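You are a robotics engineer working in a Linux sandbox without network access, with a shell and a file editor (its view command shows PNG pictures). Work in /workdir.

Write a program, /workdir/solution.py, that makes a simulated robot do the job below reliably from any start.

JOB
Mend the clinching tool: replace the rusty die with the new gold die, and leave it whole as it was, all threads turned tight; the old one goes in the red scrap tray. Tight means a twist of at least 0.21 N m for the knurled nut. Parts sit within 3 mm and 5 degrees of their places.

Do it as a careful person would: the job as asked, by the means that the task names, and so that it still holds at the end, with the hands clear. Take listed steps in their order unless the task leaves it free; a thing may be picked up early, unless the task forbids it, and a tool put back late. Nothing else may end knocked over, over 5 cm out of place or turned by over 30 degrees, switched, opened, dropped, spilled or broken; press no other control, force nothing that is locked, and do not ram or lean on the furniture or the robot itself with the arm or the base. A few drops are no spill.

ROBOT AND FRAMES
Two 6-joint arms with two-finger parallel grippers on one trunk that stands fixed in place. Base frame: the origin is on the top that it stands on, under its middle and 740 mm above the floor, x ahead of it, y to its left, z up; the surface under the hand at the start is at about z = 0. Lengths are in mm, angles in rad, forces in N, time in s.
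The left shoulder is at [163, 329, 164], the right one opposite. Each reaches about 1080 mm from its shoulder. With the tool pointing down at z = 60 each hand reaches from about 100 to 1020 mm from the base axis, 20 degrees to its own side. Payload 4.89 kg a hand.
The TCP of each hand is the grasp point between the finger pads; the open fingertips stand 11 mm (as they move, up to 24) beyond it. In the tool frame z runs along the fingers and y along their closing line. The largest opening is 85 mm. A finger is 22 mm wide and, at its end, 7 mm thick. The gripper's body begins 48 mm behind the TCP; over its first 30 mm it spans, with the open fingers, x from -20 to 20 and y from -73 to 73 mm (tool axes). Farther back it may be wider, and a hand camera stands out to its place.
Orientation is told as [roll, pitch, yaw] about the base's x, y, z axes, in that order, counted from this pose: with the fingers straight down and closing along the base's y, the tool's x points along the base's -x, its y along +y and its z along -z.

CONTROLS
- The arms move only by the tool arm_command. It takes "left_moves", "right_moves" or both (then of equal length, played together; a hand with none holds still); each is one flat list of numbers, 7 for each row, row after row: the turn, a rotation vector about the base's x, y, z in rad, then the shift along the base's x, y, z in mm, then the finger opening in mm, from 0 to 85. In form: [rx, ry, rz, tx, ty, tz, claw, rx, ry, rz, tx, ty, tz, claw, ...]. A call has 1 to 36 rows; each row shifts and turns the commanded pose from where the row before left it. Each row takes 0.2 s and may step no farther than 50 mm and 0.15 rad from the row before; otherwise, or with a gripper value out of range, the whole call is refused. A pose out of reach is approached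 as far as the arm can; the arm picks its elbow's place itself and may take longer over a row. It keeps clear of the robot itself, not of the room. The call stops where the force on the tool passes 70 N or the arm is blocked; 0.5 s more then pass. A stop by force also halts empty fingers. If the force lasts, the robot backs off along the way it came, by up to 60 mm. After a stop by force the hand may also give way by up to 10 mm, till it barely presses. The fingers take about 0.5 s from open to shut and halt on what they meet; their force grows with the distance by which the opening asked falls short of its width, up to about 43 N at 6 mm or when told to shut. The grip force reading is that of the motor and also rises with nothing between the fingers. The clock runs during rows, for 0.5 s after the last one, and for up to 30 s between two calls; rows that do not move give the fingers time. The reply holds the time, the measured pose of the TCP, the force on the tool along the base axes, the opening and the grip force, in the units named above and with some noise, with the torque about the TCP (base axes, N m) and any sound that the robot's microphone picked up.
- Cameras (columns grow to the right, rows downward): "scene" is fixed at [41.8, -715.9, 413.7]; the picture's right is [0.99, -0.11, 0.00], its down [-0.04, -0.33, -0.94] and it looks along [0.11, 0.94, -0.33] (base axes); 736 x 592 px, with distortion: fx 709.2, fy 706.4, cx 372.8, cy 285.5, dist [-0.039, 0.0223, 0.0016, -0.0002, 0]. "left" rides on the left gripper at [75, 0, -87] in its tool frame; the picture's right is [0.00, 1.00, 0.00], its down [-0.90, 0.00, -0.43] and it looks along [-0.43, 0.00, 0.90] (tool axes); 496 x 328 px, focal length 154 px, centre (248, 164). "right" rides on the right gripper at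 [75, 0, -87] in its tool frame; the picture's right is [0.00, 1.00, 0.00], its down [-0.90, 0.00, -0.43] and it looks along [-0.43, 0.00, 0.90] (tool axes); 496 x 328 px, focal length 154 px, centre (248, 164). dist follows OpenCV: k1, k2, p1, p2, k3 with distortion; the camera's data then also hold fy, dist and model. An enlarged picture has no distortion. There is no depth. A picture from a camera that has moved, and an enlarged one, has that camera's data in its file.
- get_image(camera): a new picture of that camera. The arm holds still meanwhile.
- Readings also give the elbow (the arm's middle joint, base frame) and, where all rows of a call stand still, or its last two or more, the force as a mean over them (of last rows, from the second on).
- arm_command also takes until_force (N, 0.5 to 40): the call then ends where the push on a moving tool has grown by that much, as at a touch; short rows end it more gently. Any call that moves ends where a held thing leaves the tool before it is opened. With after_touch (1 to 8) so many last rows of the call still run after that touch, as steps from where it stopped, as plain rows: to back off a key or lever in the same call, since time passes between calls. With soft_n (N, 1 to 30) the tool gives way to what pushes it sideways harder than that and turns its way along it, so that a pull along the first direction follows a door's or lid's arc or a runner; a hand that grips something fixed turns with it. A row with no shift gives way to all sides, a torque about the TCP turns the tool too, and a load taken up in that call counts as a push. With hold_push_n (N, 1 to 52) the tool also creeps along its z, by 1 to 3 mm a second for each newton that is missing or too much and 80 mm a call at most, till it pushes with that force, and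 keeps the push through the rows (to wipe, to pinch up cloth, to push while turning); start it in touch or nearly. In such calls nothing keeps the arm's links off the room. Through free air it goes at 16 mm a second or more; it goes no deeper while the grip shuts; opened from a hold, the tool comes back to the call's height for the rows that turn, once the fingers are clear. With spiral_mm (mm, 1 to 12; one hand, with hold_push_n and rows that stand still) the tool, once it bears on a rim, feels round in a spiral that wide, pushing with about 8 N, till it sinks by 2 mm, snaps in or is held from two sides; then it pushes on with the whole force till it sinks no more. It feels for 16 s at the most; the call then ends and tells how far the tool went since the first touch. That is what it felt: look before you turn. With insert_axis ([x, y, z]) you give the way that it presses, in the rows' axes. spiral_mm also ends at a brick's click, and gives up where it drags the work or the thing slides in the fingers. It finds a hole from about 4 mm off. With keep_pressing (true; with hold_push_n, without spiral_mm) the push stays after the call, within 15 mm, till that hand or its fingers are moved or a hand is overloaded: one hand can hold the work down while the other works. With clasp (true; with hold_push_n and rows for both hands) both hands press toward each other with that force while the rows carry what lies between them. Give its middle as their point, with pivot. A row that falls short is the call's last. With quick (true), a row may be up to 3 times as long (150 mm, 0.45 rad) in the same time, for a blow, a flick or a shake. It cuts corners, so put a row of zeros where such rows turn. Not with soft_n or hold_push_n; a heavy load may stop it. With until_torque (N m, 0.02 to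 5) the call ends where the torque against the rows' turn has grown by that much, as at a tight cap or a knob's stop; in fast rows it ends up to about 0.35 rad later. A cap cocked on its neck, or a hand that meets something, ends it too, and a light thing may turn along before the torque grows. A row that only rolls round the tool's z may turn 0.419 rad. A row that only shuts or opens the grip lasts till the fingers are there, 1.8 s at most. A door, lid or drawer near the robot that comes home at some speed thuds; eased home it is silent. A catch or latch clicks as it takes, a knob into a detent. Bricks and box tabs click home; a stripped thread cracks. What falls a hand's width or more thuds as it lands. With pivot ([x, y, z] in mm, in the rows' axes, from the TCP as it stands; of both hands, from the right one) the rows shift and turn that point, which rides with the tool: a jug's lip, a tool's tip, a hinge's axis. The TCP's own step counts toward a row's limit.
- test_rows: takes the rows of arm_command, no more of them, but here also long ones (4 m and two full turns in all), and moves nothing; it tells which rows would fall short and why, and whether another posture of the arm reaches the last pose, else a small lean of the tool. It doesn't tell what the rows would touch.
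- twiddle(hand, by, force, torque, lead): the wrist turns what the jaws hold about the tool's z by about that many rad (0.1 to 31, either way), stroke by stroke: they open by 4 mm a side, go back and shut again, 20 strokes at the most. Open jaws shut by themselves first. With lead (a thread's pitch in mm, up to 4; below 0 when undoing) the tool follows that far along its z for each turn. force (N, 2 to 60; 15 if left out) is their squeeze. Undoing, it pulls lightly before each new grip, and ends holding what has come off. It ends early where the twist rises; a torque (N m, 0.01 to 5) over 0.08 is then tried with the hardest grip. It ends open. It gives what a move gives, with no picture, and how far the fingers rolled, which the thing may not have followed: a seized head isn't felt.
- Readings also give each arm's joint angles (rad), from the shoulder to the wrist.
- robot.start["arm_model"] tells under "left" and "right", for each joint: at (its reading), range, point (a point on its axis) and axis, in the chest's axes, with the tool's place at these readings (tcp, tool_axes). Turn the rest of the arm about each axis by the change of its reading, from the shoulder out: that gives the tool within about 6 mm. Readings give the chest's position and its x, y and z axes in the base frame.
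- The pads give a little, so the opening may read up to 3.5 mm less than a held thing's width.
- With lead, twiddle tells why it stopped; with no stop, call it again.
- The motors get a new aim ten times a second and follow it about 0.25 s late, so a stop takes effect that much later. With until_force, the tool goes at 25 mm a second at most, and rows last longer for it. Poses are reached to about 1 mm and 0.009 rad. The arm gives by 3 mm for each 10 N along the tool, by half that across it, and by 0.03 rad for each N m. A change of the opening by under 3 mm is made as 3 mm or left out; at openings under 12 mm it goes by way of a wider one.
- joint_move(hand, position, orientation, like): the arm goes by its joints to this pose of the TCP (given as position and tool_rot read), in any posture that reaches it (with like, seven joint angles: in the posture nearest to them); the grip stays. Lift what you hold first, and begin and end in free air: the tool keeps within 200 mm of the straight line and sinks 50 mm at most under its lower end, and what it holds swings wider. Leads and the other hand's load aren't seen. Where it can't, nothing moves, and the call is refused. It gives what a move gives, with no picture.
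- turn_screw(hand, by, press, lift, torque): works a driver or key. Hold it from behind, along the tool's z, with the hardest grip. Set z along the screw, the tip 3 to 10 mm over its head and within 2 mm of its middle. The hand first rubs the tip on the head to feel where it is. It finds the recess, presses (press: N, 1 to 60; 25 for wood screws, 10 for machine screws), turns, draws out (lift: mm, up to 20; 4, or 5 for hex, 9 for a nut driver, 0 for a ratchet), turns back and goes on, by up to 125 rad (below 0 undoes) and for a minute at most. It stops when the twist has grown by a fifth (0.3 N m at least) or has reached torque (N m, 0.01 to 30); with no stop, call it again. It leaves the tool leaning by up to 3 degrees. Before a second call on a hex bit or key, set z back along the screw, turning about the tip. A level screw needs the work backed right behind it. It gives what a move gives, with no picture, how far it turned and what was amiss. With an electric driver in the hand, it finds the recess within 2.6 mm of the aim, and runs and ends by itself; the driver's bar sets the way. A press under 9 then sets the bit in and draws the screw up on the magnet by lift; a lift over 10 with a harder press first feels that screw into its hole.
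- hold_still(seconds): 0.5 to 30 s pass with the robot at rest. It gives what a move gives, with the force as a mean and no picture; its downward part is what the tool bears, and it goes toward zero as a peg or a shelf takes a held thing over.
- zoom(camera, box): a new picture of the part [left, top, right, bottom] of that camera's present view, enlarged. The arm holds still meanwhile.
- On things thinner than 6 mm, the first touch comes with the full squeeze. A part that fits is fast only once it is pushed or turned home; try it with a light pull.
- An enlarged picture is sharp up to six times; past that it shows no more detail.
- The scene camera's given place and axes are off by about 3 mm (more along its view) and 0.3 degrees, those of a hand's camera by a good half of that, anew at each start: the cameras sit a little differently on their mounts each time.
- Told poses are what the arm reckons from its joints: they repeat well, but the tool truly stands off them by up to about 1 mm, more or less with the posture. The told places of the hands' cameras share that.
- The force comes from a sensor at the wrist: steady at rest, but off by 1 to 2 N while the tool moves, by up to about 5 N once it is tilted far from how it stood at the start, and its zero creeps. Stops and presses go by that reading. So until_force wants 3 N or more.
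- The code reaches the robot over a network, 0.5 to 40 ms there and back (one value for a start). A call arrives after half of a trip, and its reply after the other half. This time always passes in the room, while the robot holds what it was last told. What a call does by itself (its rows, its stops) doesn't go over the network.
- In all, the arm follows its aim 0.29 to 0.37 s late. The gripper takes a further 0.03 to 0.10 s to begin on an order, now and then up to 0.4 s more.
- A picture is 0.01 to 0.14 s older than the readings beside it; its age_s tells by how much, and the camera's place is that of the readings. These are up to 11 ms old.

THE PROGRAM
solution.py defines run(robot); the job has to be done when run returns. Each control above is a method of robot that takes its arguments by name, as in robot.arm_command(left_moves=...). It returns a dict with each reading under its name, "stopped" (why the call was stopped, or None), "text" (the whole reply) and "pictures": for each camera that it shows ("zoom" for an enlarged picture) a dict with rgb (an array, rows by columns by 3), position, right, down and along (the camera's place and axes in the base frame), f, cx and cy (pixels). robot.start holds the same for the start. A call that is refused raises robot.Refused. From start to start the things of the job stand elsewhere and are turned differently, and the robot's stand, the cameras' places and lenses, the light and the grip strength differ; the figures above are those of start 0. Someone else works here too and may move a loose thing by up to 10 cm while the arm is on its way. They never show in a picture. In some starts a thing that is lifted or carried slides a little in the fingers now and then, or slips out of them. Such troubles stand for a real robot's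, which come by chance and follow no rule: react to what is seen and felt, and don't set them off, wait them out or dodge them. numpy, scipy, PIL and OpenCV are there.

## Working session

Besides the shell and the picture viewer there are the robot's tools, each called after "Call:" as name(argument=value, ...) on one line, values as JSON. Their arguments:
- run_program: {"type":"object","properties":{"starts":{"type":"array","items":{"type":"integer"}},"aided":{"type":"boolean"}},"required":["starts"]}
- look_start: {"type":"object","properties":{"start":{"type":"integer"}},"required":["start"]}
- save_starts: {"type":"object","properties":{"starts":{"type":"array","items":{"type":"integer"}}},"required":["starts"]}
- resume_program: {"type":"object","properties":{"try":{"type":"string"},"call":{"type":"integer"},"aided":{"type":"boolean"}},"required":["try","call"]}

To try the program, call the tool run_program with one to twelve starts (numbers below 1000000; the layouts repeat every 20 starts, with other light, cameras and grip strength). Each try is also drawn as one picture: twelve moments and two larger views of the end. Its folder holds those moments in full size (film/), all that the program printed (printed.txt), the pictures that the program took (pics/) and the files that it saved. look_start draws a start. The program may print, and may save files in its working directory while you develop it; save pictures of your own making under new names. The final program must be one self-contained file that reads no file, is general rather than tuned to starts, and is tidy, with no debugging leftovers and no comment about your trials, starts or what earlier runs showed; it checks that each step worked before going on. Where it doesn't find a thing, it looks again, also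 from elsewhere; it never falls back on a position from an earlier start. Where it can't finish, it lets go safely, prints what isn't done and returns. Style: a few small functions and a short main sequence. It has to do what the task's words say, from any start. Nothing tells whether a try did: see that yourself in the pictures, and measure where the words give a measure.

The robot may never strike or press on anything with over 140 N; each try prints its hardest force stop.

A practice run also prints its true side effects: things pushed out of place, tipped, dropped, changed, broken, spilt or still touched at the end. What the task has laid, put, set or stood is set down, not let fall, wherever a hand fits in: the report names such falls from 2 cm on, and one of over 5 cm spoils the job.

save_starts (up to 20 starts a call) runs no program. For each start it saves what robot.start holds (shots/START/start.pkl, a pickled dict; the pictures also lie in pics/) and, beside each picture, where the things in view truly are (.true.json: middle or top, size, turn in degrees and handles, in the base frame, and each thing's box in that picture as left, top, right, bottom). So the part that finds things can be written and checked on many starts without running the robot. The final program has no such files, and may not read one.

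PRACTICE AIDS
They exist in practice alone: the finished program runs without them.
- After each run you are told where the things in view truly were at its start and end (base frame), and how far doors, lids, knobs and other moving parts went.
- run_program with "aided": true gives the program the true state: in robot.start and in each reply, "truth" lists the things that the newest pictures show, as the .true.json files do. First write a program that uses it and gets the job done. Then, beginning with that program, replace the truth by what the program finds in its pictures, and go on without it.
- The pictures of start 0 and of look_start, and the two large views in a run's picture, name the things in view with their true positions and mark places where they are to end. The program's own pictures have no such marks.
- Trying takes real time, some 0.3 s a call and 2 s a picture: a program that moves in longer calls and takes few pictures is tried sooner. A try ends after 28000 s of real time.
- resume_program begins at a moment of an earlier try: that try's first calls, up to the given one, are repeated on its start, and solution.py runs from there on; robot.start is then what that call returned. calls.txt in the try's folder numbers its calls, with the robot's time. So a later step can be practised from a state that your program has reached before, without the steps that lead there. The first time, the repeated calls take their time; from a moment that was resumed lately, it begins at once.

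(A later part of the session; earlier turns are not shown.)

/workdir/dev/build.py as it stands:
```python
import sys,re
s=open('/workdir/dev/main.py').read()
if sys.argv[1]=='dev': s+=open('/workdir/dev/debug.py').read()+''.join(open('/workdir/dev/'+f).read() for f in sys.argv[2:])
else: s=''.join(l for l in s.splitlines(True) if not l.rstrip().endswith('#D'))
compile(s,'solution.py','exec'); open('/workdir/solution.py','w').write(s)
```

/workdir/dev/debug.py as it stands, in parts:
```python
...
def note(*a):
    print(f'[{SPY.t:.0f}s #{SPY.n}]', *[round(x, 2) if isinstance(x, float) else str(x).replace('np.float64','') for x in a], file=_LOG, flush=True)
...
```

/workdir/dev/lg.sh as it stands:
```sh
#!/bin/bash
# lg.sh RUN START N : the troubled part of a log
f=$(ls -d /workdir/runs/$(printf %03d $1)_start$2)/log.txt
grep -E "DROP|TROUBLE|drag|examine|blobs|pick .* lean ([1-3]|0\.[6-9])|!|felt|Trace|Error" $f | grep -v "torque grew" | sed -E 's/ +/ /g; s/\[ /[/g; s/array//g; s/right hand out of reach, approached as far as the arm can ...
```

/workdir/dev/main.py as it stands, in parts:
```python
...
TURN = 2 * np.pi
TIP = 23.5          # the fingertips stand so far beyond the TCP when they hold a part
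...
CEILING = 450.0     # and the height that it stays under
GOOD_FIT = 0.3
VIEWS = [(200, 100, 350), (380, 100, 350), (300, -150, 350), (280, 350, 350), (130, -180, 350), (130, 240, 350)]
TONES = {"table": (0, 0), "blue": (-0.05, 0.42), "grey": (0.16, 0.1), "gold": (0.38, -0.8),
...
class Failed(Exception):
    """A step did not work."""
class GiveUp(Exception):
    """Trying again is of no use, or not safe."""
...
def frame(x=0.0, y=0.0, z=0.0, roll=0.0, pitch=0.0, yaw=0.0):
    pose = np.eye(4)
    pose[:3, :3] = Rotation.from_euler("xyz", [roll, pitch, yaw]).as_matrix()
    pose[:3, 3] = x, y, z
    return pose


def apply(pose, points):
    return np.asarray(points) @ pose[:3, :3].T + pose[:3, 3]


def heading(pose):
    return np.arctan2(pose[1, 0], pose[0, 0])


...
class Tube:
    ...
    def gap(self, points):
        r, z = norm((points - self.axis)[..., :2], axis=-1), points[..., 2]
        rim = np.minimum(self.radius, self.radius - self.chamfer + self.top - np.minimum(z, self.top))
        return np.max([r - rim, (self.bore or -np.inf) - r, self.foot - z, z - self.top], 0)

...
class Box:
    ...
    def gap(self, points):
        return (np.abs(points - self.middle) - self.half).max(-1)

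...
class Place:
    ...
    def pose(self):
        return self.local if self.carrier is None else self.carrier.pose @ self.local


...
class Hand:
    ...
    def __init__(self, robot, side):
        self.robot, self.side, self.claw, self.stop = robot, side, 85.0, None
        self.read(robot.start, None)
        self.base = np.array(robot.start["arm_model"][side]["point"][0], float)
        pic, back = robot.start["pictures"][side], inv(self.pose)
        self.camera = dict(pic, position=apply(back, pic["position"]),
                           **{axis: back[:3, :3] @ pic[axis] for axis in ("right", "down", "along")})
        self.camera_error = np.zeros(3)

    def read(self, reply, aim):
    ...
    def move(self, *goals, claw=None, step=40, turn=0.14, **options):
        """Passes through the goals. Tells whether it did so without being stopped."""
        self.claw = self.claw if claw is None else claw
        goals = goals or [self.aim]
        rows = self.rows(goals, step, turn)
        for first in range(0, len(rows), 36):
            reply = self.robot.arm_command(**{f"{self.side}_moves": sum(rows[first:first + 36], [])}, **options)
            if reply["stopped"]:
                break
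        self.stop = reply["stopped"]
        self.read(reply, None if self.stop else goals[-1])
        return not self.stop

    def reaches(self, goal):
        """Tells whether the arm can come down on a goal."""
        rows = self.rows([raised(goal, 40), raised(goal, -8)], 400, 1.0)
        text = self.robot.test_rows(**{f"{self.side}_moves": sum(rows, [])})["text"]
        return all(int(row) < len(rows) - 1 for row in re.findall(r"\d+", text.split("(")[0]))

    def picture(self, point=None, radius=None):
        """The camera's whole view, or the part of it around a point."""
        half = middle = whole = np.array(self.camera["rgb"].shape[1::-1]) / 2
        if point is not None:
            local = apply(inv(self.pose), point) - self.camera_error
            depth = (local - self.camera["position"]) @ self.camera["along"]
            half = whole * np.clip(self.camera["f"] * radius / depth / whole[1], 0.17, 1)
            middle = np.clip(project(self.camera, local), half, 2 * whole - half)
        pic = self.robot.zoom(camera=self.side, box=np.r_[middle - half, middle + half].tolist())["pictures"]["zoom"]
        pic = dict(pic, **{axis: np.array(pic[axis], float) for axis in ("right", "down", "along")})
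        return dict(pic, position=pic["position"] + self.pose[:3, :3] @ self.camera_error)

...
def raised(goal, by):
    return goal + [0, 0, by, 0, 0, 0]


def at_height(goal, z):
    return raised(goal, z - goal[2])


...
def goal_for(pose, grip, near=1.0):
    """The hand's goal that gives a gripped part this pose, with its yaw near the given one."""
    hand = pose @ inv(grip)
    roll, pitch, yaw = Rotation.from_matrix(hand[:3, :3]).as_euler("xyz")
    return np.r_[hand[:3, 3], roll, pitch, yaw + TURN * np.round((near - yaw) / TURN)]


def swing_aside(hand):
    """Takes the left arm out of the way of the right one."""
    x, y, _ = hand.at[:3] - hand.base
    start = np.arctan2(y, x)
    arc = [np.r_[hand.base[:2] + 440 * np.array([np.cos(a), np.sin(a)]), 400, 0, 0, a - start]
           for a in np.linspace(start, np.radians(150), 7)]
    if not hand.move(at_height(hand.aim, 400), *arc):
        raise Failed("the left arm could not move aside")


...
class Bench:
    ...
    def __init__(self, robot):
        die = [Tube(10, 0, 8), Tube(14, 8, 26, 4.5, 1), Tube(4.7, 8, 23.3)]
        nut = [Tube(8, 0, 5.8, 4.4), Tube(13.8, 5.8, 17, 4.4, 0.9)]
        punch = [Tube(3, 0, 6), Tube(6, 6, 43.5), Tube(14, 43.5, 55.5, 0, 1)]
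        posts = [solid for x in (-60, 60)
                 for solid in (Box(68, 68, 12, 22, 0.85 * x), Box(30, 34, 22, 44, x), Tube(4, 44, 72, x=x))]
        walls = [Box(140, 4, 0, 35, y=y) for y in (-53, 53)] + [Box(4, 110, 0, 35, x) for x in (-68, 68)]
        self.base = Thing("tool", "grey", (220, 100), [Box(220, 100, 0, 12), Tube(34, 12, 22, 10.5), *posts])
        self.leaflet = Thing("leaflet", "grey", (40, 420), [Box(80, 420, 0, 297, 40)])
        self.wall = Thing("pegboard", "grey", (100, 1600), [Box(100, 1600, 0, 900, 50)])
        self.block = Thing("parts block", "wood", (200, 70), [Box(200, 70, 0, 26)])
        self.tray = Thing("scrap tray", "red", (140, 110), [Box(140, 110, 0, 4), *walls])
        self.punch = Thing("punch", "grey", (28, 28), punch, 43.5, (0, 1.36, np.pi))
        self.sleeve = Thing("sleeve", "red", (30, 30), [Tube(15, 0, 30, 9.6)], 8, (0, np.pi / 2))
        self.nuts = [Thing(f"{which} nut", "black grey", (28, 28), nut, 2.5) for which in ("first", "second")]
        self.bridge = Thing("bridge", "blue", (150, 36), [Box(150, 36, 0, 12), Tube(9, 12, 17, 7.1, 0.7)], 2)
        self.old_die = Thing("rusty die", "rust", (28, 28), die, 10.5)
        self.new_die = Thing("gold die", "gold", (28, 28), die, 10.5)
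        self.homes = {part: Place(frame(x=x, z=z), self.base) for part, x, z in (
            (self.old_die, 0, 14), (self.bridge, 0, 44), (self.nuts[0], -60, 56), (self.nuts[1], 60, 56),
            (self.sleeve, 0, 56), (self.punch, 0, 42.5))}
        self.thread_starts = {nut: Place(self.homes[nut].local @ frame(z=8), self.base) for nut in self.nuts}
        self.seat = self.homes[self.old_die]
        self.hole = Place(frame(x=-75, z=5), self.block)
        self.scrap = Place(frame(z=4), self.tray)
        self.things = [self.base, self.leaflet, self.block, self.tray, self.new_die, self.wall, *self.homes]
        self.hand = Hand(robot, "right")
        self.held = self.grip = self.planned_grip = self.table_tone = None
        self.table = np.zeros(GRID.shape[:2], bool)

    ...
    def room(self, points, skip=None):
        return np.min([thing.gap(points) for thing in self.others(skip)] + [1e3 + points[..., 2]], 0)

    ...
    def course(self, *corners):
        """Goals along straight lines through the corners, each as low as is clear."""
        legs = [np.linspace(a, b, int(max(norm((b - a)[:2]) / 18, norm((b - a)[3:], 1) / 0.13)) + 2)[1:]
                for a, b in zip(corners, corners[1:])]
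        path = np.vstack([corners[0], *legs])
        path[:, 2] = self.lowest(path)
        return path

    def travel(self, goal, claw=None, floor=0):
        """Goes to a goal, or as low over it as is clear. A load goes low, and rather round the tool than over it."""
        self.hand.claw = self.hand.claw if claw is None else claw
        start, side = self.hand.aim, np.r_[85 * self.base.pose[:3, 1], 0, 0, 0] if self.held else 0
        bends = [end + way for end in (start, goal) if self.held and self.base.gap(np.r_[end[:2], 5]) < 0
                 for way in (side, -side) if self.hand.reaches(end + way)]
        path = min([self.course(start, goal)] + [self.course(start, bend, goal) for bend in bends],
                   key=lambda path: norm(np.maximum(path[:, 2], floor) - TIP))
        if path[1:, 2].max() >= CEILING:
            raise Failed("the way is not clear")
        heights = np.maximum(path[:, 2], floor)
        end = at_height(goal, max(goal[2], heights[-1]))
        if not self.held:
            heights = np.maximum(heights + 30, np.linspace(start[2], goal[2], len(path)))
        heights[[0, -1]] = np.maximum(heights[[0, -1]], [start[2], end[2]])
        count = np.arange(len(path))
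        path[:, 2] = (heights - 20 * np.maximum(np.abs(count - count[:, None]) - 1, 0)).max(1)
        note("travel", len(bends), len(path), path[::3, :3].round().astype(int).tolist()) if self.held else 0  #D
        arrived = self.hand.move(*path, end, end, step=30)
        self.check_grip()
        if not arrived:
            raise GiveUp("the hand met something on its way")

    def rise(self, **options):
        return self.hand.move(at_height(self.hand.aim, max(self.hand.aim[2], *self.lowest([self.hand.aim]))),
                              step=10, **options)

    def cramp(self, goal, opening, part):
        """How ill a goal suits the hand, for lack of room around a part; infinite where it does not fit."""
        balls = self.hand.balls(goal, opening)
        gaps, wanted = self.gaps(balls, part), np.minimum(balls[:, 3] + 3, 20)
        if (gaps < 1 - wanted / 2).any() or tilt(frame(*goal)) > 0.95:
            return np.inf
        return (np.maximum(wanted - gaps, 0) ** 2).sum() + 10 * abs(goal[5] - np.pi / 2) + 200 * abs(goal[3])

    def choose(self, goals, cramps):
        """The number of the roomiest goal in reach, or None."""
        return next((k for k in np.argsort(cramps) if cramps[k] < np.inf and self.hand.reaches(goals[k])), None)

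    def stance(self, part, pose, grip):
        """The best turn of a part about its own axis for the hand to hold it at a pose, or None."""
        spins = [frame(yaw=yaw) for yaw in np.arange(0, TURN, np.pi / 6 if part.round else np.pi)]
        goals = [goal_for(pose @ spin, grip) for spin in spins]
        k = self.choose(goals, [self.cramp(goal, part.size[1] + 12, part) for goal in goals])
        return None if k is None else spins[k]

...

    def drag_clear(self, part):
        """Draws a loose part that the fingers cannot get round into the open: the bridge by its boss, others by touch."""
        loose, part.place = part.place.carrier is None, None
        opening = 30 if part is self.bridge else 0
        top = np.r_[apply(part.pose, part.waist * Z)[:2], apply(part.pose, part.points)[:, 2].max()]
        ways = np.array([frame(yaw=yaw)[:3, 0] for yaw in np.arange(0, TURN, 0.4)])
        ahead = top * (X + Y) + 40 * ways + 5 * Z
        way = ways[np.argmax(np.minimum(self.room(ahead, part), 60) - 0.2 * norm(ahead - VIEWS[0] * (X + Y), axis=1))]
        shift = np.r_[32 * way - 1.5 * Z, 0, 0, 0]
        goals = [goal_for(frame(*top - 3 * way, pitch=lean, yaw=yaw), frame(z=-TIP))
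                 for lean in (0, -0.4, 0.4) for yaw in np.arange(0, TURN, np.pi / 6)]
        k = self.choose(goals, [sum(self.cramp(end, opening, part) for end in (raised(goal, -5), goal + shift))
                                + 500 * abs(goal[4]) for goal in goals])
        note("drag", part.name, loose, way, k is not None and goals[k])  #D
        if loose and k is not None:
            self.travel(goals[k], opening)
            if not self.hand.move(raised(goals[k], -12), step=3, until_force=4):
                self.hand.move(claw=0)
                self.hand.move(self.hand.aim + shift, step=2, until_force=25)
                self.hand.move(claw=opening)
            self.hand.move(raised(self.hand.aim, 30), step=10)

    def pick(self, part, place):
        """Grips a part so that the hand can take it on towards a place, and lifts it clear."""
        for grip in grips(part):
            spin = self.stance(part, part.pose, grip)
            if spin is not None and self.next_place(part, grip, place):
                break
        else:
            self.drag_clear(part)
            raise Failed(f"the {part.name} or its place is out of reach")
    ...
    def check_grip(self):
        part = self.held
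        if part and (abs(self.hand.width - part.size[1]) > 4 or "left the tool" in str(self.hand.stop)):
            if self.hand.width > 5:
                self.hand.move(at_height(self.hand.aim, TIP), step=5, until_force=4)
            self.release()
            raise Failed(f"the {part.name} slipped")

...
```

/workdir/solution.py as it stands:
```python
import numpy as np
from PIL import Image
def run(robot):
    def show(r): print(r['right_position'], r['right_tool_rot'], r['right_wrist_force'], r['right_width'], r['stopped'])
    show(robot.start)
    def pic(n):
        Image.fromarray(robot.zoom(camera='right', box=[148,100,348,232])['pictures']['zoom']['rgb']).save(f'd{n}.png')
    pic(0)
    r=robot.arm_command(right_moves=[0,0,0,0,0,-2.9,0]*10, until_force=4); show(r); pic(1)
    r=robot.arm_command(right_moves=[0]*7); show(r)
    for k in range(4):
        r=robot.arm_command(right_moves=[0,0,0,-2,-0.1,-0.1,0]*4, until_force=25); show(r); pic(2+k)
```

```bash
cd /workdir; python3 - <<'E'
s=open('/workdir/dev/main.py').read()
def rep(a,b):
    global s
    assert s.count(a)==1,(s.count(a),a)
    s=s.replace(a,b)
def between(a,b,new):
    global s
    i=s.index(a); j=s.index(b,i)
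    s=s[:i]+new+s[j:]
rep("[Box(80, 420, 0, 297, 40)]","[Box(80, 426, 0, 297, 38)]")
rep('''            if reply["stopped"]:
                break
        self.stop = reply["stopped"]
''','''            self.stop = reply["stopped"] or ("out of reach" if "out of reach" in reply["text"] else "")
            if self.stop:
                break
''')
rep("self.robot, self.side, self.claw, self.stop = robot, side, 85.0, None",'self.robot, self.side, self.claw, self.stop = robot, side, 85.0, ""')
rep('"left the tool" in str(self.hand.stop)','"left the tool" in self.hand.stop')
between("    def reaches(self, goal):","    def picture(",'''    def shortfalls(self, *goals):
        """The rows on the way through the goals that would fall short, counted from the last."""
        rows = self.rows(goals, 400, 1.0)
        text = self.robot.test_rows(**{f"{self.side}_moves": sum(rows, [])})["text"]
        return {len(rows) - int(row) for row in re.findall(r"\\d+", text.split("(")[0])}

    def reaches(self, goal):
        """Tells whether the arm can come down on a goal."""
        return not self.shortfalls(raised(goal, 40), raised(goal, -8)) & {0, 1}

''')
rep('''    roll, pitch, yaw = Rotation.from_matrix(hand[:3, :3]).as_euler("xyz")
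''','''    roll, pitch, yaw = np.arctan2(*hand[2, 1:3]), np.arctan2(-hand[2, 0], norm(hand[2, 1:3])), heading(hand)
''')
rep('''    if not hand.move(at_height(hand.aim, 400), *arc):
''','''    hand.move(at_height(hand.aim, 400), *arc)
    if hand.at[0] > 0:
''')
between("    def travel(self, goal","    def rise(",'''    def routes(self, start, goal):
        """Courses to a goal, best first. A load goes rather round the tool than over it."""
        side = np.r_[85 * self.base.pose[:3, 1], 0, 0, 0] if self.held else 0
        bends = [end + way for end in (start, goal) if self.held and self.base.gap(np.r_[end[:2], 5]) < 0
                 for way in (side, -side)]
        yield from sorted([self.course(start, goal)] + [self.course(start, bend, goal) for bend in bends],
                          key=lambda path: norm(path[:, 2] - TIP))
        yield self.course(start, np.r_[HUB, start[3:]], np.r_[HUB, goal[3:]], goal)

    def travel(self, goal, claw=None, floor=0):
        """Goes to a goal, or as low over it as is clear."""
        self.hand.claw = self.hand.claw if claw is None else claw
        start = self.hand.aim
        for path in self.routes(start, goal):
            heights = np.maximum(path[:, 2], floor)
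            end = at_height(goal, max(goal[2], heights[-1]))
            if not self.held:
                heights = np.maximum(heights + 30, np.linspace(start[2], goal[2], len(path)))
            heights[[0, -1]] = np.maximum(heights[[0, -1]], [start[2], end[2]])
            count, clear = np.arange(len(path)), path[1:, 2].max() < CEILING
            path[:, 2] = (heights - 20 * np.maximum(np.abs(count - count[:, None]) - 1, 0)).max(1)
            if clear and not self.hand.shortfalls(*path[::len(path) // 15 + 1], end):
                break
            note("  ! route refused", clear, start, goal)  #D
        else:
            raise Failed("there is no clear way")
        note("travel", len(path), path[::4, :3].round().astype(int).tolist()) if self.held else 0  #D
        arrived = self.hand.move(*path, end, end, step=30)
        self.check_grip()
        if not arrived:
            raise Failed("the arm fell short") if "reach" in self.hand.stop else GiveUp("the hand met something")

''')
rep("GOOD_FIT = 0.3\n","HUB = (260, 40, 0)  # here the hand can turn every way\nGOOD_FIT = 0.3\n")
rep("np.pi / 6 if part.round else np.pi)]","np.pi / 12 if part.round else np.pi)]")
between("    def drag_clear(","    def pick(",'''    def drag_clear(self, part):
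        """Draws a loose part that the fingers cannot get round into the open: the bridge by its boss, others from behind."""
        loose, part.place = part.place.carrier is None, None
        opening, backs = (30, [3]) if part is self.bridge else (0, [3, 14, 25])
        top = np.r_[apply(part.pose, part.waist * Z)[:2], apply(part.pose, part.points)[:, 2].max()]
        ways = np.array([frame(yaw=yaw)[:3, 0] for yaw in np.arange(0, TURN, 0.4)])
        ahead = top * (X + Y) + 40 * ways + 5 * Z
        way = ways[np.argmax(np.minimum(self.room(ahead, part), 60) - 0.2 * norm(ahead - HUB, axis=1))]
        shift = np.r_[40 * way - 1.5 * Z, 0, 0, 0]
        goals = [goal_for(frame(*top - back * way - (5 + back / 4) * Z, pitch=lean, yaw=yaw), frame(z=-TIP))
                 for back in backs for lean in (0, -0.4, 0.4) for yaw in np.arange(0, TURN, np.pi / 6)]
        k = self.choose(goals, [sum(self.cramp(end, opening, part) for end in (goal, goal + shift))
                                + 300 * abs(goal[4]) + 50 * goal[2] for goal in goals])
        note("drag", part.name, loose, way, k is not None and (k // 36, goals[k]))  #D
        if loose and k is not None:
            self.travel(goals[k], opening)
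            self.hand.move(goals[k], step=3, until_force=4)
            self.hand.move(claw=0)
            self.hand.move(self.hand.aim + shift, step=2, until_force=25)
            self.hand.move(claw=opening)
            self.rise()

''')
open('/workdir/dev/main.py','w').write(s)
E
grep -h "test_rows" -r runs/00*/printed.txt | head -3; cat dev/x_txt.py | head -20; ls runs | head -20 | tr '\n' ' '
```

```text
_reaches = Hand.reaches
def _r(self, goal):
    rows = self.rows([raised(goal, 40), raised(goal, -8)], 400, 1.0)
    note(goal, len(rows), self.robot.test_rows(right_moves=sum(rows, []))['text'][:230])
    if SPY.n > 150: raise SystemError
    return _reaches(self, goal)
Hand.reaches = _r
002_start1 003_start9 004_start1 005_start1 006_start1 007_start10 008_start3 009_start0 010_start0 011_start0 012_start22 012_start26 012_start29 012_start30 012_start33 012_start34 013_start21 013_start25 014_start22 014_start25 
```

```bash
cd /workdir; python3 dev/build.py dev x_drop.py
```

```text
(no output)
```

Call:
run_program(starts=[80,81,85,86,87,90], aided=true)

```text
start 80: the program ran to its end; ended at 776 s after 1121 calls; force stops 0; side effects: none; picture: runs/025_start80/film.png
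truly, at the start (base frame, mm): gold die middle [86.0, 44.0, 13.0], turned -21.0 degrees; guide bridge middle [180.0, 200.0, 53.0], turned -90.0 degrees; red spring sleeve middle [180.0, 200.0, 71.0], turned -90.0 degrees; punch middle [180.0, 200.0, 70.0], turned -90.0 degrees; knurled nut middle [180.0, 260.0, 65.0], turned -90.0 degrees; knurled nut middle [180.0, 140.0, 65.0], turned -90.0 degrees; red scrap tray top [167.0, -113.0, 4.0], turned -52.0 degrees; leaflet middle [489.0, 129.0, 133.0], turned -80.0 degrees; parts block middle [260.0, 580.0, 13.0], turned -90.0 degrees
truly, at the end (base frame, mm): gold die middle [180.0, 200.0, 27.0], turned -32.0 degrees; guide bridge middle [180.0, 200.0, 53.0], turned -90.0 degrees; red spring sleeve middle [293.0, 200.0, 15.0], turned -36.0 degrees; punch middle [260.0, 506.0, 33.0], turned -90.0 degrees; knurled nut middle [294.0, 122.0, 9.0], turned 55.0 degrees; knurled nut middle [65.0, 202.0, 9.0], turned 124.0 degrees; rusty die middle [166.0, -113.0, 17.0], turned -84.0 degrees; red scrap tray top [167.0, -113.0, 4.0], turned -52.0 degrees; red scrap tray middle [167.0, -113.0, 18.0], turned -52.0 degrees; leaflet middle [489.0, 129.0, 133.0], turned -80.0 degrees; parts block middle [260.0, 580.0, 13.0], turned -90.0 degrees
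Stopped: there is no clear way. Not done: tighten the first nut, tighten the second nut, put on the sleeve, put in the punch

start 81: the program ran to its end; ended at 1045 s after 702 calls; force stops 0; side effects: none; picture: runs/025_start81/film.png
truly, at the start (base frame, mm): gold die middle [391.0, 78.0, 13.0], turned -149.0 degrees; guide bridge middle [280.0, 50.0, 53.0], turned -90.0 degrees; red spring sleeve middle [280.0, 50.0, 71.0], turned -90.0 degrees; punch middle [280.0, 50.0, 70.0], turned -90.0 degrees; knurled nut middle [280.0, 110.0, 65.0], turned -90.0 degrees; knurled nut middle [280.0, -10.0, 65.0], turned -90.0 degrees; red scrap tray top [332.0, -213.0, 4.0], turned -122.0 degrees; leaflet middle [589.0, -23.0, 133.0], turned -80.0 degrees; parts block middle [360.0, 430.0, 13.0], turned -90.0 degrees; red scrap tray middle [332.0, -213.0, 18.0], turned -122.0 degrees
truly, at the end (base frame, mm): gold die middle [280.0, 50.0, 27.0], turned 60.0 degrees; guide bridge middle [281.0, 50.0, 53.0], turned -90.0 degrees; red spring sleeve middle [280.0, 49.0, 71.0], turned 54.0 degrees; punch middle [280.0, 49.0, 70.0], turned -45.0 degrees; knurled nut middle [280.0, 110.0, 64.0], turned -38.0 degrees; knurled nut middle [280.0, -10.0, 64.0], turned -32.0 degrees; rusty die middle [332.0, -213.0, 17.0], turned -63.0 degrees; red scrap tray top [332.0, -213.0, 4.0], turned -122.0 degrees; leaflet middle [589.0, -23.0, 133.0], turned -80.0 degrees; red scrap tray middle [332.0, -213.0, 18.0], turned -122.0 degrees
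The tool is mended.

start 85: the program ran to its end; ended at 628 s after 673 calls; force stops 0; side effects: none; picture: runs/025_start85/film.png
truly, at the start (base frame, mm): gold die middle [365.0, 273.0, 13.0], turned -151.0 degrees; guide bridge middle [280.0, 150.0, 53.0], turned -90.0 degrees; red spring sleeve middle [280.0, 150.0, 71.0], turned -90.0 degrees; punch middle [280.0, 150.0, 70.0], turned -90.0 degrees; knurled nut middle [280.0, 210.0, 65.0], turned -90.0 degrees; knurled nut middle [280.0, 90.0, 65.0], turned -90.0 degrees; red scrap tray top [270.0, -239.0, 4.0], turned -82.0 degrees; leaflet middle [519.0, 129.0, 133.0], turned -89.0 degrees; parts block middle [360.0, 530.0, 13.0], turned -90.0 degrees; red scrap tray middle [270.0, -239.0, 18.0], turned -82.0 degrees
truly, at the end (base frame, mm): gold die middle [269.0, 437.0, 13.0], turned -37.0 degrees; guide bridge middle [87.0, 191.0, 9.0], turned -90.0 degrees; red spring sleeve middle [168.0, 150.0, 15.0], turned -88.0 degrees; punch middle [361.0, 454.0, 33.0], turned -91.0 degrees; knurled nut middle [279.0, 324.0, 9.0], turned -3.0 degrees; knurled nut middle [165.0, 228.0, 9.0], turned -7.0 degrees; parts block middle [360.0, 530.0, 13.0], turned -90.0 degrees; leaflet middle [542.0, 127.0, 133.0], turned -89.0 degrees
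Stopped: there is no clear way. Not done: seat the gold die, put on the bridge, tighten the first nut, tighten the second nut, put on the sleeve, put in the punch

start 86: the program ran to its end; ended at 964 s after 796 calls; force stops 0; side effects: none; picture: runs/025_start86/film.png
truly, at the start (base frame, mm): gold die middle [421.0, 174.0, 13.0], turned -71.0 degrees; guide bridge middle [280.0, 150.0, 53.0], turned -90.0 degrees; red spring sleeve middle [280.0, 150.0, 71.0], turned -90.0 degrees; punch middle [280.0, 150.0, 70.0], turned -90.0 degrees; knurled nut middle [280.0, 210.0, 65.0], turned -90.0 degrees; knurled nut middle [280.0, 90.0, 65.0], turned -90.0 degrees; rusty die middle [280.0, 150.0, 27.0], turned -90.0 degrees; red scrap tray top [297.0, -169.0, 4.0], turned -103.0 degrees; parts block middle [360.0, 530.0, 13.0], turned -90.0 degrees; leaflet middle [570.0, 28.0, 133.0], turned -87.0 degrees; red scrap tray middle [297.0, -169.0, 18.0], turned -103.0 degrees
truly, at the end (base frame, mm): gold die middle [280.0, 150.0, 27.0], turned -26.0 degrees; guide bridge middle [281.0, 150.0, 53.0], turned -90.0 degrees; red spring sleeve middle [280.0, 149.0, 71.0], turned 0.0 degrees; punch middle [281.0, 149.0, 70.0], turned -169.0 degrees; knurled nut middle [280.0, 210.0, 64.0], turned 26.0 degrees; knurled nut middle [280.0, 90.0, 64.0], turned -33.0 degrees; rusty die middle [293.0, -166.0, 17.0], turned 15.0 degrees; red scrap tray top [297.0, -169.0, 4.0], turned -103.0 degrees; leaflet middle [570.0, 28.0, 133.0], turned -87.0 degrees; red scrap tray middle [297.0, -169.0, 18.0], turned -103.0 degrees
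The tool is mended.

start 87: the program ran to its end; ended at 1060 s after 870 calls; force stops 0; side effects: none; picture: runs/025_start87/film.png
truly, at the start (base frame, mm): gold die middle [309.0, 302.0, 13.0], turned -117.0 degrees; guide bridge middle [230.0, 150.0, 53.0], turned -90.0 degrees; red spring sleeve middle [230.0, 150.0, 71.0], turned -90.0 degrees; punch middle [230.0, 150.0, 70.0], turned -90.0 degrees; knurled nut middle [230.0, 210.0, 65.0], turned -90.0 degrees; knurled nut middle [230.0, 90.0, 65.0], turned -90.0 degrees; red scrap tray top [329.0, -191.0, 4.0], turned -81.0 degrees; leaflet middle [530.0, 225.0, 133.0], turned -78.0 degrees; parts block middle [310.0, 530.0, 13.0], turned -90.0 degrees; red scrap tray middle [329.0, -191.0, 18.0], turned -81.0 degrees
truly, at the end (base frame, mm): gold die middle [230.0, 150.0, 27.0], turned -117.0 degrees; guide bridge middle [230.0, 150.0, 53.0], turned 90.0 degrees; red spring sleeve middle [230.0, 150.0, 71.0], turned -25.0 degrees; punch middle [230.0, 151.0, 70.0], turned -87.0 degrees; knurled nut middle [230.0, 210.0, 64.0], turned -25.0 degrees; knurled nut middle [230.0, 90.0, 64.0], turned 139.0 degrees; leaflet middle [531.0, 226.0, 133.0], turned -78.0 degrees
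The tool is mended.

start 90: the program ran to its end; ended at 607 s after 299 calls; force stops 0; side effects: none; picture: runs/025_start90/film.png
truly, at the start (base frame, mm): gold die middle [15.0, 276.0, 13.0], turned -108.0 degrees; guide bridge middle [180.0, 100.0, 53.0], turned -90.0 degrees; red spring sleeve middle [180.0, 100.0, 71.0], turned -90.0 degrees; punch middle [180.0, 100.0, 70.0], turned -90.0 degrees; knurled nut middle [180.0, 160.0, 65.0], turned -90.0 degrees; knurled nut middle [180.0, 40.0, 65.0], turned -90.0 degrees; red scrap tray middle [218.0, -243.0, 18.0], turned -80.0 degrees; parts block middle [260.0, 480.0, 13.0], turned -90.0 degrees
truly, at the end (base frame, mm): gold die middle [15.0, 276.0, 13.0], turned -108.0 degrees; guide bridge middle [180.0, 100.0, 53.0], turned -90.0 degrees; red spring sleeve middle [180.0, 100.0, 71.0], turned -90.0 degrees; punch middle [-26.0, 99.0, 10.0], turned -89.0 degrees; knurled nut middle [180.0, 160.0, 65.0], turned -90.0 degrees; knurled nut middle [180.0, 40.0, 65.0], turned -90.0 degrees; red scrap tray top [218.0, -243.0, 4.0], turned -80.0 degrees; red scrap tray middle [218.0, -243.0, 18.0], turned -80.0 degrees; leaflet middle [375.0, 109.0, 133.0], turned -88.0 degrees
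Stopped: the punch was not found. Not done: take out the punch, take off the sleeve, take off the first nut, take off the second nut, take off the bridge, scrap the rusty die, seat the gold die, put on the bridge, tighten the first nut, tighten the second nut, put on the sleeve, put in the punch
```

```bash
cd /workdir; for s in 80 85; do echo "== $s"; bash dev/lg.sh 25 $s 200 190 | grep -v examined | awk '!seen[substr($0,index($0,"]")+2,60)]++' | head -24; done; echo == 90; bash dev/lg.sh 25 90 10 150
```

```text
== 80
[15s #7] blobs gold die [(84, 44, -0.0)]
[72s #74] DROP sleeve row 1 at [231.9 199.2 103.9]
[74s #76] TROUBLE the sleeve slipped
[78s #80] blobs sleeve [(336, 196, 0.0)]
[88s #88] examine sleeve [318.6 191.9 14.2] yaw -159.8 tilt 91 r 0.92 ([333.0, 196.0], -6.0, -74.0, 90)
[96s #93] pick sleeve lean 1.57 at [332.92 195.86 53.99 -0. 0. 0.27]
[113s #113] blobs sleeve [(295, 202, 0.2)]
[124s #121] examine sleeve [293.8 186.2 14.2] yaw -85.1 tilt 90 r 0.94 ([293.0, 201.0], -6.0, 1.0, 90)
[134s #126] pick sleeve lean 0.7 at [294.4 217.23 54.14 -0. 0.87 1.57]
[246s #200] DROP first nut row 6 at [73.7 185. 37.6]
[248s #202] TROUBLE the first nut slipped
[252s #206] blobs first nut [(123, -59, 0.6), (98, 139, 0.5), (206, 203, 0.0)]
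[282s #222] examine first nut [97.5 139.8 0.5] yaw 0.0 tilt 2 r 0.77 ([97.0, 139.0], 0.0, -4.0, 0)
[410s #304] DROP second nut row 9 at [293.7 123. 38.4]
[412s #306] TROUBLE the second nut slipped
[416s #310] blobs second nut [(278, 154, 0.6)]
[426s #318] examine second nut [278.3 154. 0.3] yaw 0.0 r 0.78 ([278.0, 154.0], 0.0, 14.0, 0)
[494s #436] TROUBLE the gold die is not where it should be
[498s #440] blobs gold die [(87, 44, 0.3)]
[508s #448] examine gold die [86.5 43.6 0. ] yaw 0.0 r 0.85 ([86.0, 44.0], 0.0, -21.0, 0)
[527s #470] DROP gold die row 1 at [89.2 95.7 45.4]
[529s #472] TROUBLE the gold die slipped
[534s #476] blobs gold die [(118, 56, -0.1)]
[544s #484] examine gold die [116.2 58.5 0.3] yaw 0.0 r 0.84 ([116.0, 58.0], 0.0, -39.0, 0)
== 85
[17s #7] blobs gold die [(370, 277, 0.5)]
[76s #74] DROP sleeve row 8 at [167.2 150.4 44.4]
[79s #77] TROUBLE the sleeve slipped
[83s #81] blobs sleeve [(169, 149, 0.0)]
[94s #89] examine sleeve [167.6 149.7 0.1] yaw -0.0 r 0.95 ([167.0, 149.0], 0.0, -90.0, 0)
[322s #231] DROP second nut row 0 at [278.9 242.8 110.5]
[324s #233] TROUBLE the second nut slipped
[328s #237] blobs second nut [(286, 132, -0.0), (289, 202, 1.0)]
[339s #245] examine second nut [279.8 210.5 63.6] yaw 90.3 tilt 1 r 0.76 ([280.0, 210.0], 64.0, -2.0, 0)
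[426s #321] DROP gold die row 8 at [314. 150.2 68. ]
[429s #323] TROUBLE the gold die slipped
[433s #327] blobs gold die [(396, 167, 0.5)]
[443s #335] examine gold die [379.4 163.8 14.7] yaw -165.9 tilt 92 r 0.61 ([392.0, 166.0], -5.0, -76.0, 90)
[450s #341] pick gold die lean 1.57 at [395.46 168.1 52.73 0. 0. 0.24]
[469s #362] blobs gold die [(279, -26, 0.3)]
[480s #370] examine gold die [279. -13.5 14. ] yaw 91.8 tilt 90 r 0.66 ([279.0, -27.0], -5.0, -180.0, 90)
[486s #375] pick gold die lean 0.7 at [279.16 -40.55 52.95 -0. 0.87 -1.57]
[507s #390] TROUBLE the gold die did not go into its place
[535s #423] ! ['OOR: row 10 (row 10: joint 3 at its end (1 is at the shoulder); short by 10.0 mm and 0.0 rad)']
[544s #430] ! ['OOR: row 2 (row 2: the arm would meet the other arm; short by 10.0 mm and 0.122 rad)']
[545s #431] ! ['OOR: row 1 (row 1: the arm would meet the other arm; short by 4.0 mm and 0.017 rad)']
[572s #475] ! ['the right forearm leant on something, up to 4 N']
[574s #476] ! ['the right forearm leant on something, up to 5 N']
[610s #610] ! route refused True [273.2 429.02 143.1 -0.01 -1.01 2.1 ] [-5.67 213.13 27.06 0. -0.7 -0.26]
== 90
[18s #7] blobs gold die [(11, 281, 0.7)]
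[51s #27] DROP punch row 6 at [119.3 146.9 104.8]
[53s #29] TROUBLE the punch slipped
[57s #33] blobs punch []
[68s #41] examined punch [119.3 146.69 0. ]
[83s #45] blobs punch []
[87s #49] blobs punch [(587, 639, -0.3)]
[87s #49] examined punch [587.88 639.35 0. ]
[92s #53] blobs punch []
[96s #58] blobs punch []
```

View /workdir/runs/025_start85/film.png

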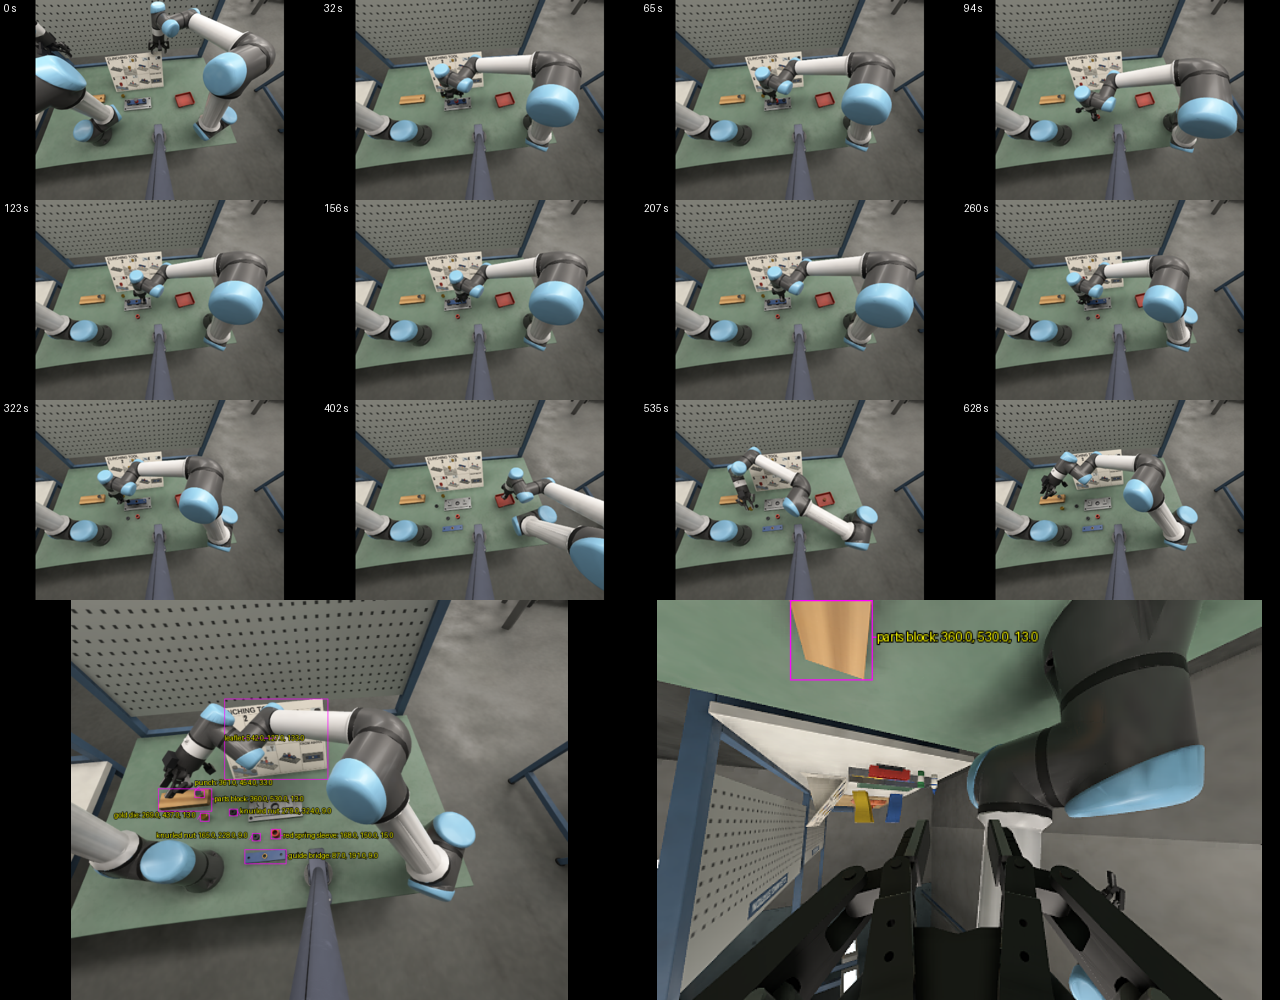

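```bash
cd /workdir; sed -n '/#375\]/,$p' runs/025_start85/log.txt | sed -E 's/ +/ /g; s/\[ /[/g' | cut -c1-210 | head -44; echo; sed -n '/===== tighten the first/,$p' runs/025_start80/log.txt | sed -E 's/ +/ /g; s/\[ /[/g' | cut -c1-210 | head -12;  grep -B12 "===== tighten the first" runs/025_start80/log.txt | sed -E 's/ +/ /g; s/\[ /[/g' | cut -c1-170
```

```text
[486s #375] pick gold die lean 0.7 at [279.16 -40.55 52.95 -0. 0.87 -1.57]
[486s #376] measure gold die [279.4 -13.1 14. ] yaw -135.2 tilt 90 r 0.39 d [0.41 0.32 0. ] rot [0. -0. -0.] ([279.0, -27.0], -5.0, -180.0, 90)
[490s #379] gripped at [278.9 -40.6 26.6] yaw -1.57 off [-0.5 -0.4 0.5] w 27.6 F [-0.9 -2.7 0.3] T -0.1 
[492s #380] lifted at [278.9 -40.4 38.5] yaw -1.57 w 27.6 F [-0.7 -1.7 -1.2] T -0.1 
[492s #384] travel 44 [[279, -40, 39], [280, -40, 42], [281, -39, 43], [281, -38, 45], [282, -37, 46], [283, -37, 47], [284, -36, 48], [285, -35, 47], [285, -35, 46], [286, -34, 45], [287, -33, 42]]
[503s #387] kept gold die [281.6 -22.2 19.6] yaw 134.7 r 0.16 d [0.8 -0.8 -0. ] rot [0. 0. 0.] ([288.0, -30.0], 0.0, -26.0, 0)
[503s #387] slid gold die [278.3 -19.3 17.5] yaw 134.7 tilt 15 r 0.33 d [2.78 -0.45 -4.45] rot [-0. 0.27 -0. ] ([288.0, -30.0], 0.0, -26.0, 0)
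[505s #389] lowered at [294.4 -40. 40.1] yaw 2.36 off [-1.7 1.8 16.7] w 27.6 F [0.8 -1.1 -1.3] T -0.02 STOP
[507s #390] TROUBLE the gold die did not go into its place
[507s #394] travel 8 [[294, -40, 51], [327, -37, 42]]
[510s #396] kept gold die [346.6 -19.4 14.6] yaw 105.3 tilt 16 r 0.29 d [-0.8 0.58 0. ] rot [0. 0. 0.] ([351.0, -34.0], 0.0, -54.0, 16)
[510s #396] slid gold die [344.9 -11.9 16.9] yaw 105.3 tilt 15 r 0.45 d [6.51 0.27 -3.12] rot [-0. -0.01 0. ] ([351.0, -34.0], 0.0, -54.0, 16)
[512s #398] lowered at [355.7 -53.8 38.7] yaw 1.83 off [-0.1 -0. 18.7] w 27.6 F [-0.1 -1.5 1.1] T -0.09 STOP
[513s #399] TROUBLE the gold die did not go into its place
[513s #407] travel 9 [[356, -54, 50], [287, -43, 68], [219, -33, 57]]
[517s #409] kept gold die [201.8 -14.5 15. ] yaw 134.6 tilt 15 r 0.51 d [0.2 -0. -0. ] rot [0. 0. 0.] ([218.0, -31.0], -2.0, -25.0, 15)
[517s #409] slid gold die [195.3 -9.3 12.8] yaw 134.6 tilt 15 r 0.43 d [5.1 0.91 -7.01] rot [-0. 0.01 -0. ] ([218.0, -31.0], -2.0, -25.0, 15)
[519s #411] lowered at [231. -45.1 39. ] yaw 2.36 off [-0.7 0.9 19.1] w 27.6 F [0.8 -1.5 -1.4] T -0.06 STOP
[522s #412] TROUBLE the gold die did not go into its place
[522s #418] travel 22 [[231, -46, 84], [228, 25, 69], [224, 96, 81], [221, 167, 67], [217, 238, 64], [214, 309, 43]]
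[528s #420] kept gold die [188.7 319.2 14.7] yaw -164.9 tilt 15 r 0.49 d [-0.16 -0.09 0. ] rot [0. 0. 0.] ([211.0, 325.0], -2.0, 36.0, 15)
[528s #420] slid gold die [180.4 318. 12.5] yaw -164.9 tilt 16 r 0.42 d [4.82 -1. -7.02] rot [-0. 0.02 0. ] ([211.0, 325.0], -2.0, 36.0, 15)
[531s #422] lowered at [232. 331.8 38.3] yaw 3.40 off [1.2 0.1 18.3] w 27.6 F [2.2 -0.1 0.5] T -0.03 STOP
[535s #423] ! ['right hand out of reach, approached as far as the arm can: row 10 (row 10: joint 3 at its end (1 is at the shoulder); short by 10.0 mm and 0.0 rad)']
[535s #423] TROUBLE the gold die did not go into its place
[535s #427] travel 30 [[230, 330, 134], [244, 333, 131], [259, 337, 92], [274, 341, 107], [288, 345, 105], [303, 348, 101], [318, 352, 51], [332, 356, 42]]
[543s #429] kept gold die [361.5 355.9 14.4] yaw -0.0 tilt 15 r 0.50 d [-0.49 0.8 0. ] rot [0. 0. 0.] ([339.0, 355.0], -2.0, -159.0, 15)
[543s #429] slid gold die [360.1 356.1 14.7] yaw -0.0 tilt 15 r 0.43 d [-1.34 1. 1.11] rot [0. 0. -0.] ([339.0, 355.0], -2.0, -159.0, 15)
[544s #430] ! ['right hand out of reach, approached as far as the arm can: row 2 (row 2: the arm would meet the other arm; short by 10.0 mm and 0.122 rad)']
[545s #431] ! ['right hand out of reach, approached as far as the arm can: row 1 (row 1: the arm would meet the other arm; short by 4.0 mm and 0.017 rad)']
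[545s #431] lowered at [330.1 356.6 41. ] yaw -0.00 off [12.6 0.1 20.6] w 27.6 F [-0.1 -2.1 4.2] T 0.2 
[546s #432] TROUBLE the gold die did not go into its place
[546s #436] travel 26 [[330, 357, 41], [325, 287, 64], [320, 218, 79], [314, 148, 79], [309, 79, 78], [304, 9, 62], [299, -60, 42]]
[553s #438] kept gold die [320.4 -84.5 14.4] yaw -15.1 tilt 15 r 0.50 d [-0.18 -0.24 0. ] rot [0. 0. 0.] ([299.0, -79.0], -2.0, -175.0, 14)
[553s #438] slid gold die [316.7 -83.4 10.5] yaw -15.1 tilt 17 r 0.53 d [-5.65 -0.19 -0.46] rot [0. 0.04 0. ] ([299.0, -79.0], -2.0, -175.0, 14)
[555s #440] lowered at [280.5 -74.8 38.3] yaw -0.26 off [0.9 -1.4 17.8] w 27.6 F [-0.9 -1.7 0.1] T 0.25 STOP
[556s #441] TROUBLE the gold die did not go into its place
[556s #445] travel 6 [[280, -75, 50], [238, -80, 42]]
[559s #447] kept gold die [251.4 -80.6 14.9] yaw -0.2 tilt 15 r 0.44 d [-0.28 -0.2 0. ] rot [0. 0. 0.] ([229.0, -81.0], -1.0, -159.0, 16)
[559s #447] slid gold die [249.4 -80.5 9.4] yaw -0.2 tilt 18 r 0.53 d [-5.33 -0.07 -2.93] rot [0. 0.05 0. ] ([229.0, -81.0], -1.0, -159.0, 16)
[562s #449] lowered at [208.6 -80.8 37.7] yaw 0.00 off [-0.4 0.4 12.6] w 27.6 F [-0.3 -1.8 0.3] T 0.27 STOP
[563s #450] TROUBLE the gold die did not go into its place
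[563s #472] travel 27 [[209, -81, 55], [214, -10, 59], [219, 60, 77], [224, 131, 68], [229, 202, 103], [234, 272, 97], [239, 343, 76]]
[571s #474] kept gold die [223.2 388.6 16.1] yaw 149.9 tilt 18 r 0.47 d [0.39 -0.74 -0. ] rot [0. 0. 0.] ([242.0, 377.0], 5.0, -7.0, 17)

[588s #522] ===== tighten the first nut
[591s #526] pick first nut lean 0.0 at [66.15 200.94 52.41 0. 0. 1.57]
[591s #527] measure first nut [66.5 200.8 0. ] yaw 90.0 r 0.45 d [0.25 -0.02 0. ] rot [0. 0. 0.] ([66.0, 201.0], 0.0, -77.0, 0)
[595s #530] gripped at [66.2 201. 26. ] yaw 1.57 off [-0.3 0.2 0. ] w 27.2 F [0.1 0.3 1. ] T -0.01 
[596s #531] lifted at [66.1 201.3 37.6] yaw 1.57 w 27.2 F [-0.2 0.8 -0.8] T 0.0 
[596s #534] travel 10 [[66, 201, 38], [96, 140, 72], [164, 140, 110]]
[601s #536] DROP first nut row 8 at [180.9 139.5 109.7]
[603s #538] TROUBLE the first nut slipped
[607s #542] blobs first nut [(43, 138, 0.4)]
[617s #550] examine first nut [54.1 138.3 14. ] yaw 171.8 tilt 90 r 0.78 ([45.0, 138.0], -2.0, -90.0, 90)
[617s #557] drag first nut True [0.47 -0.88 0. ] (np.int64(2), array([31.41, 160.38, 39.82, 0. , -0. , 1.57]))
[636s #564] TROUBLE the first nut or its place is out of reach
[566s #500] lowered at [180. 200.6 48.2] yaw 1.57 off [-0.3 0.2 0.2] w 28.0 F [-0.5 0.5 1.6] T 0.01 STOP
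[568s #503] measure gold die [180.3 199.8 14. ] yaw 89.9 r 0.55 d [-0.35 -0.08 0. ] rot [0. 0. 0.] ([180.0, 200.0], 14.0, -32.0, 0)
[568s #503] ===== put on the bridge
[572s #507] pick bridge lean 0.0 at [-12.33 210.02 47.53 0. 0. 1.57]
[572s #508] measure bridge [-12. 210.1 0. ] yaw 90.1 r 0.63 d [0.16 0.24 0. ] rot [0. 0. 0.] ([-13.0, 210.0], 0.0, -90.0, 0)
[576s #511] gripped at [-12.5 210.3 25.9] yaw 1.57 off [-0.5 0.2 0.4] w 36.0 F [-0.9 -1.9 2.7] T -0.02 
[577s #512] lifted at [-12.6 210.1 37.7] yaw 1.57 w 36.0 F [0.2 0.6 -4.6] T -0.02 
[577s #515] travel 12 [[-12, 210, 38], [58, 206, 55], [128, 203, 90]]
[582s #517] kept bridge [180. 199.9 83.8] yaw 90.1 r 0.66 d [-0.47 -0.22 0. ] rot [0. 0. 0.] ([179.0, 200.0], 84.0, -90.0, 0)
[582s #517] slid bridge [180. 199.9 83.7] yaw 90.1 r 0.66 d [-0.46 -0.22 -0.07] rot [0. 0. 0.] ([179.0, 200.0], 84.0, -90.0, 0)
[585s #519] lowered at [180.3 201.1 69.9] yaw 1.57 off [-0.1 0.6 0. ] w 36.0 F [-0.2 0.7 -3. ] T 0.02 STOP
[588s #522] measure bridge [180.4 200.1 44. ] yaw 90.0 r 0.59 d [-0.24 0.23 0. ] rot [0. 0. 0.] ([180.0, 200.0], 44.0, -90.0, 0)
[588s #522] ===== tighten the first nut
```

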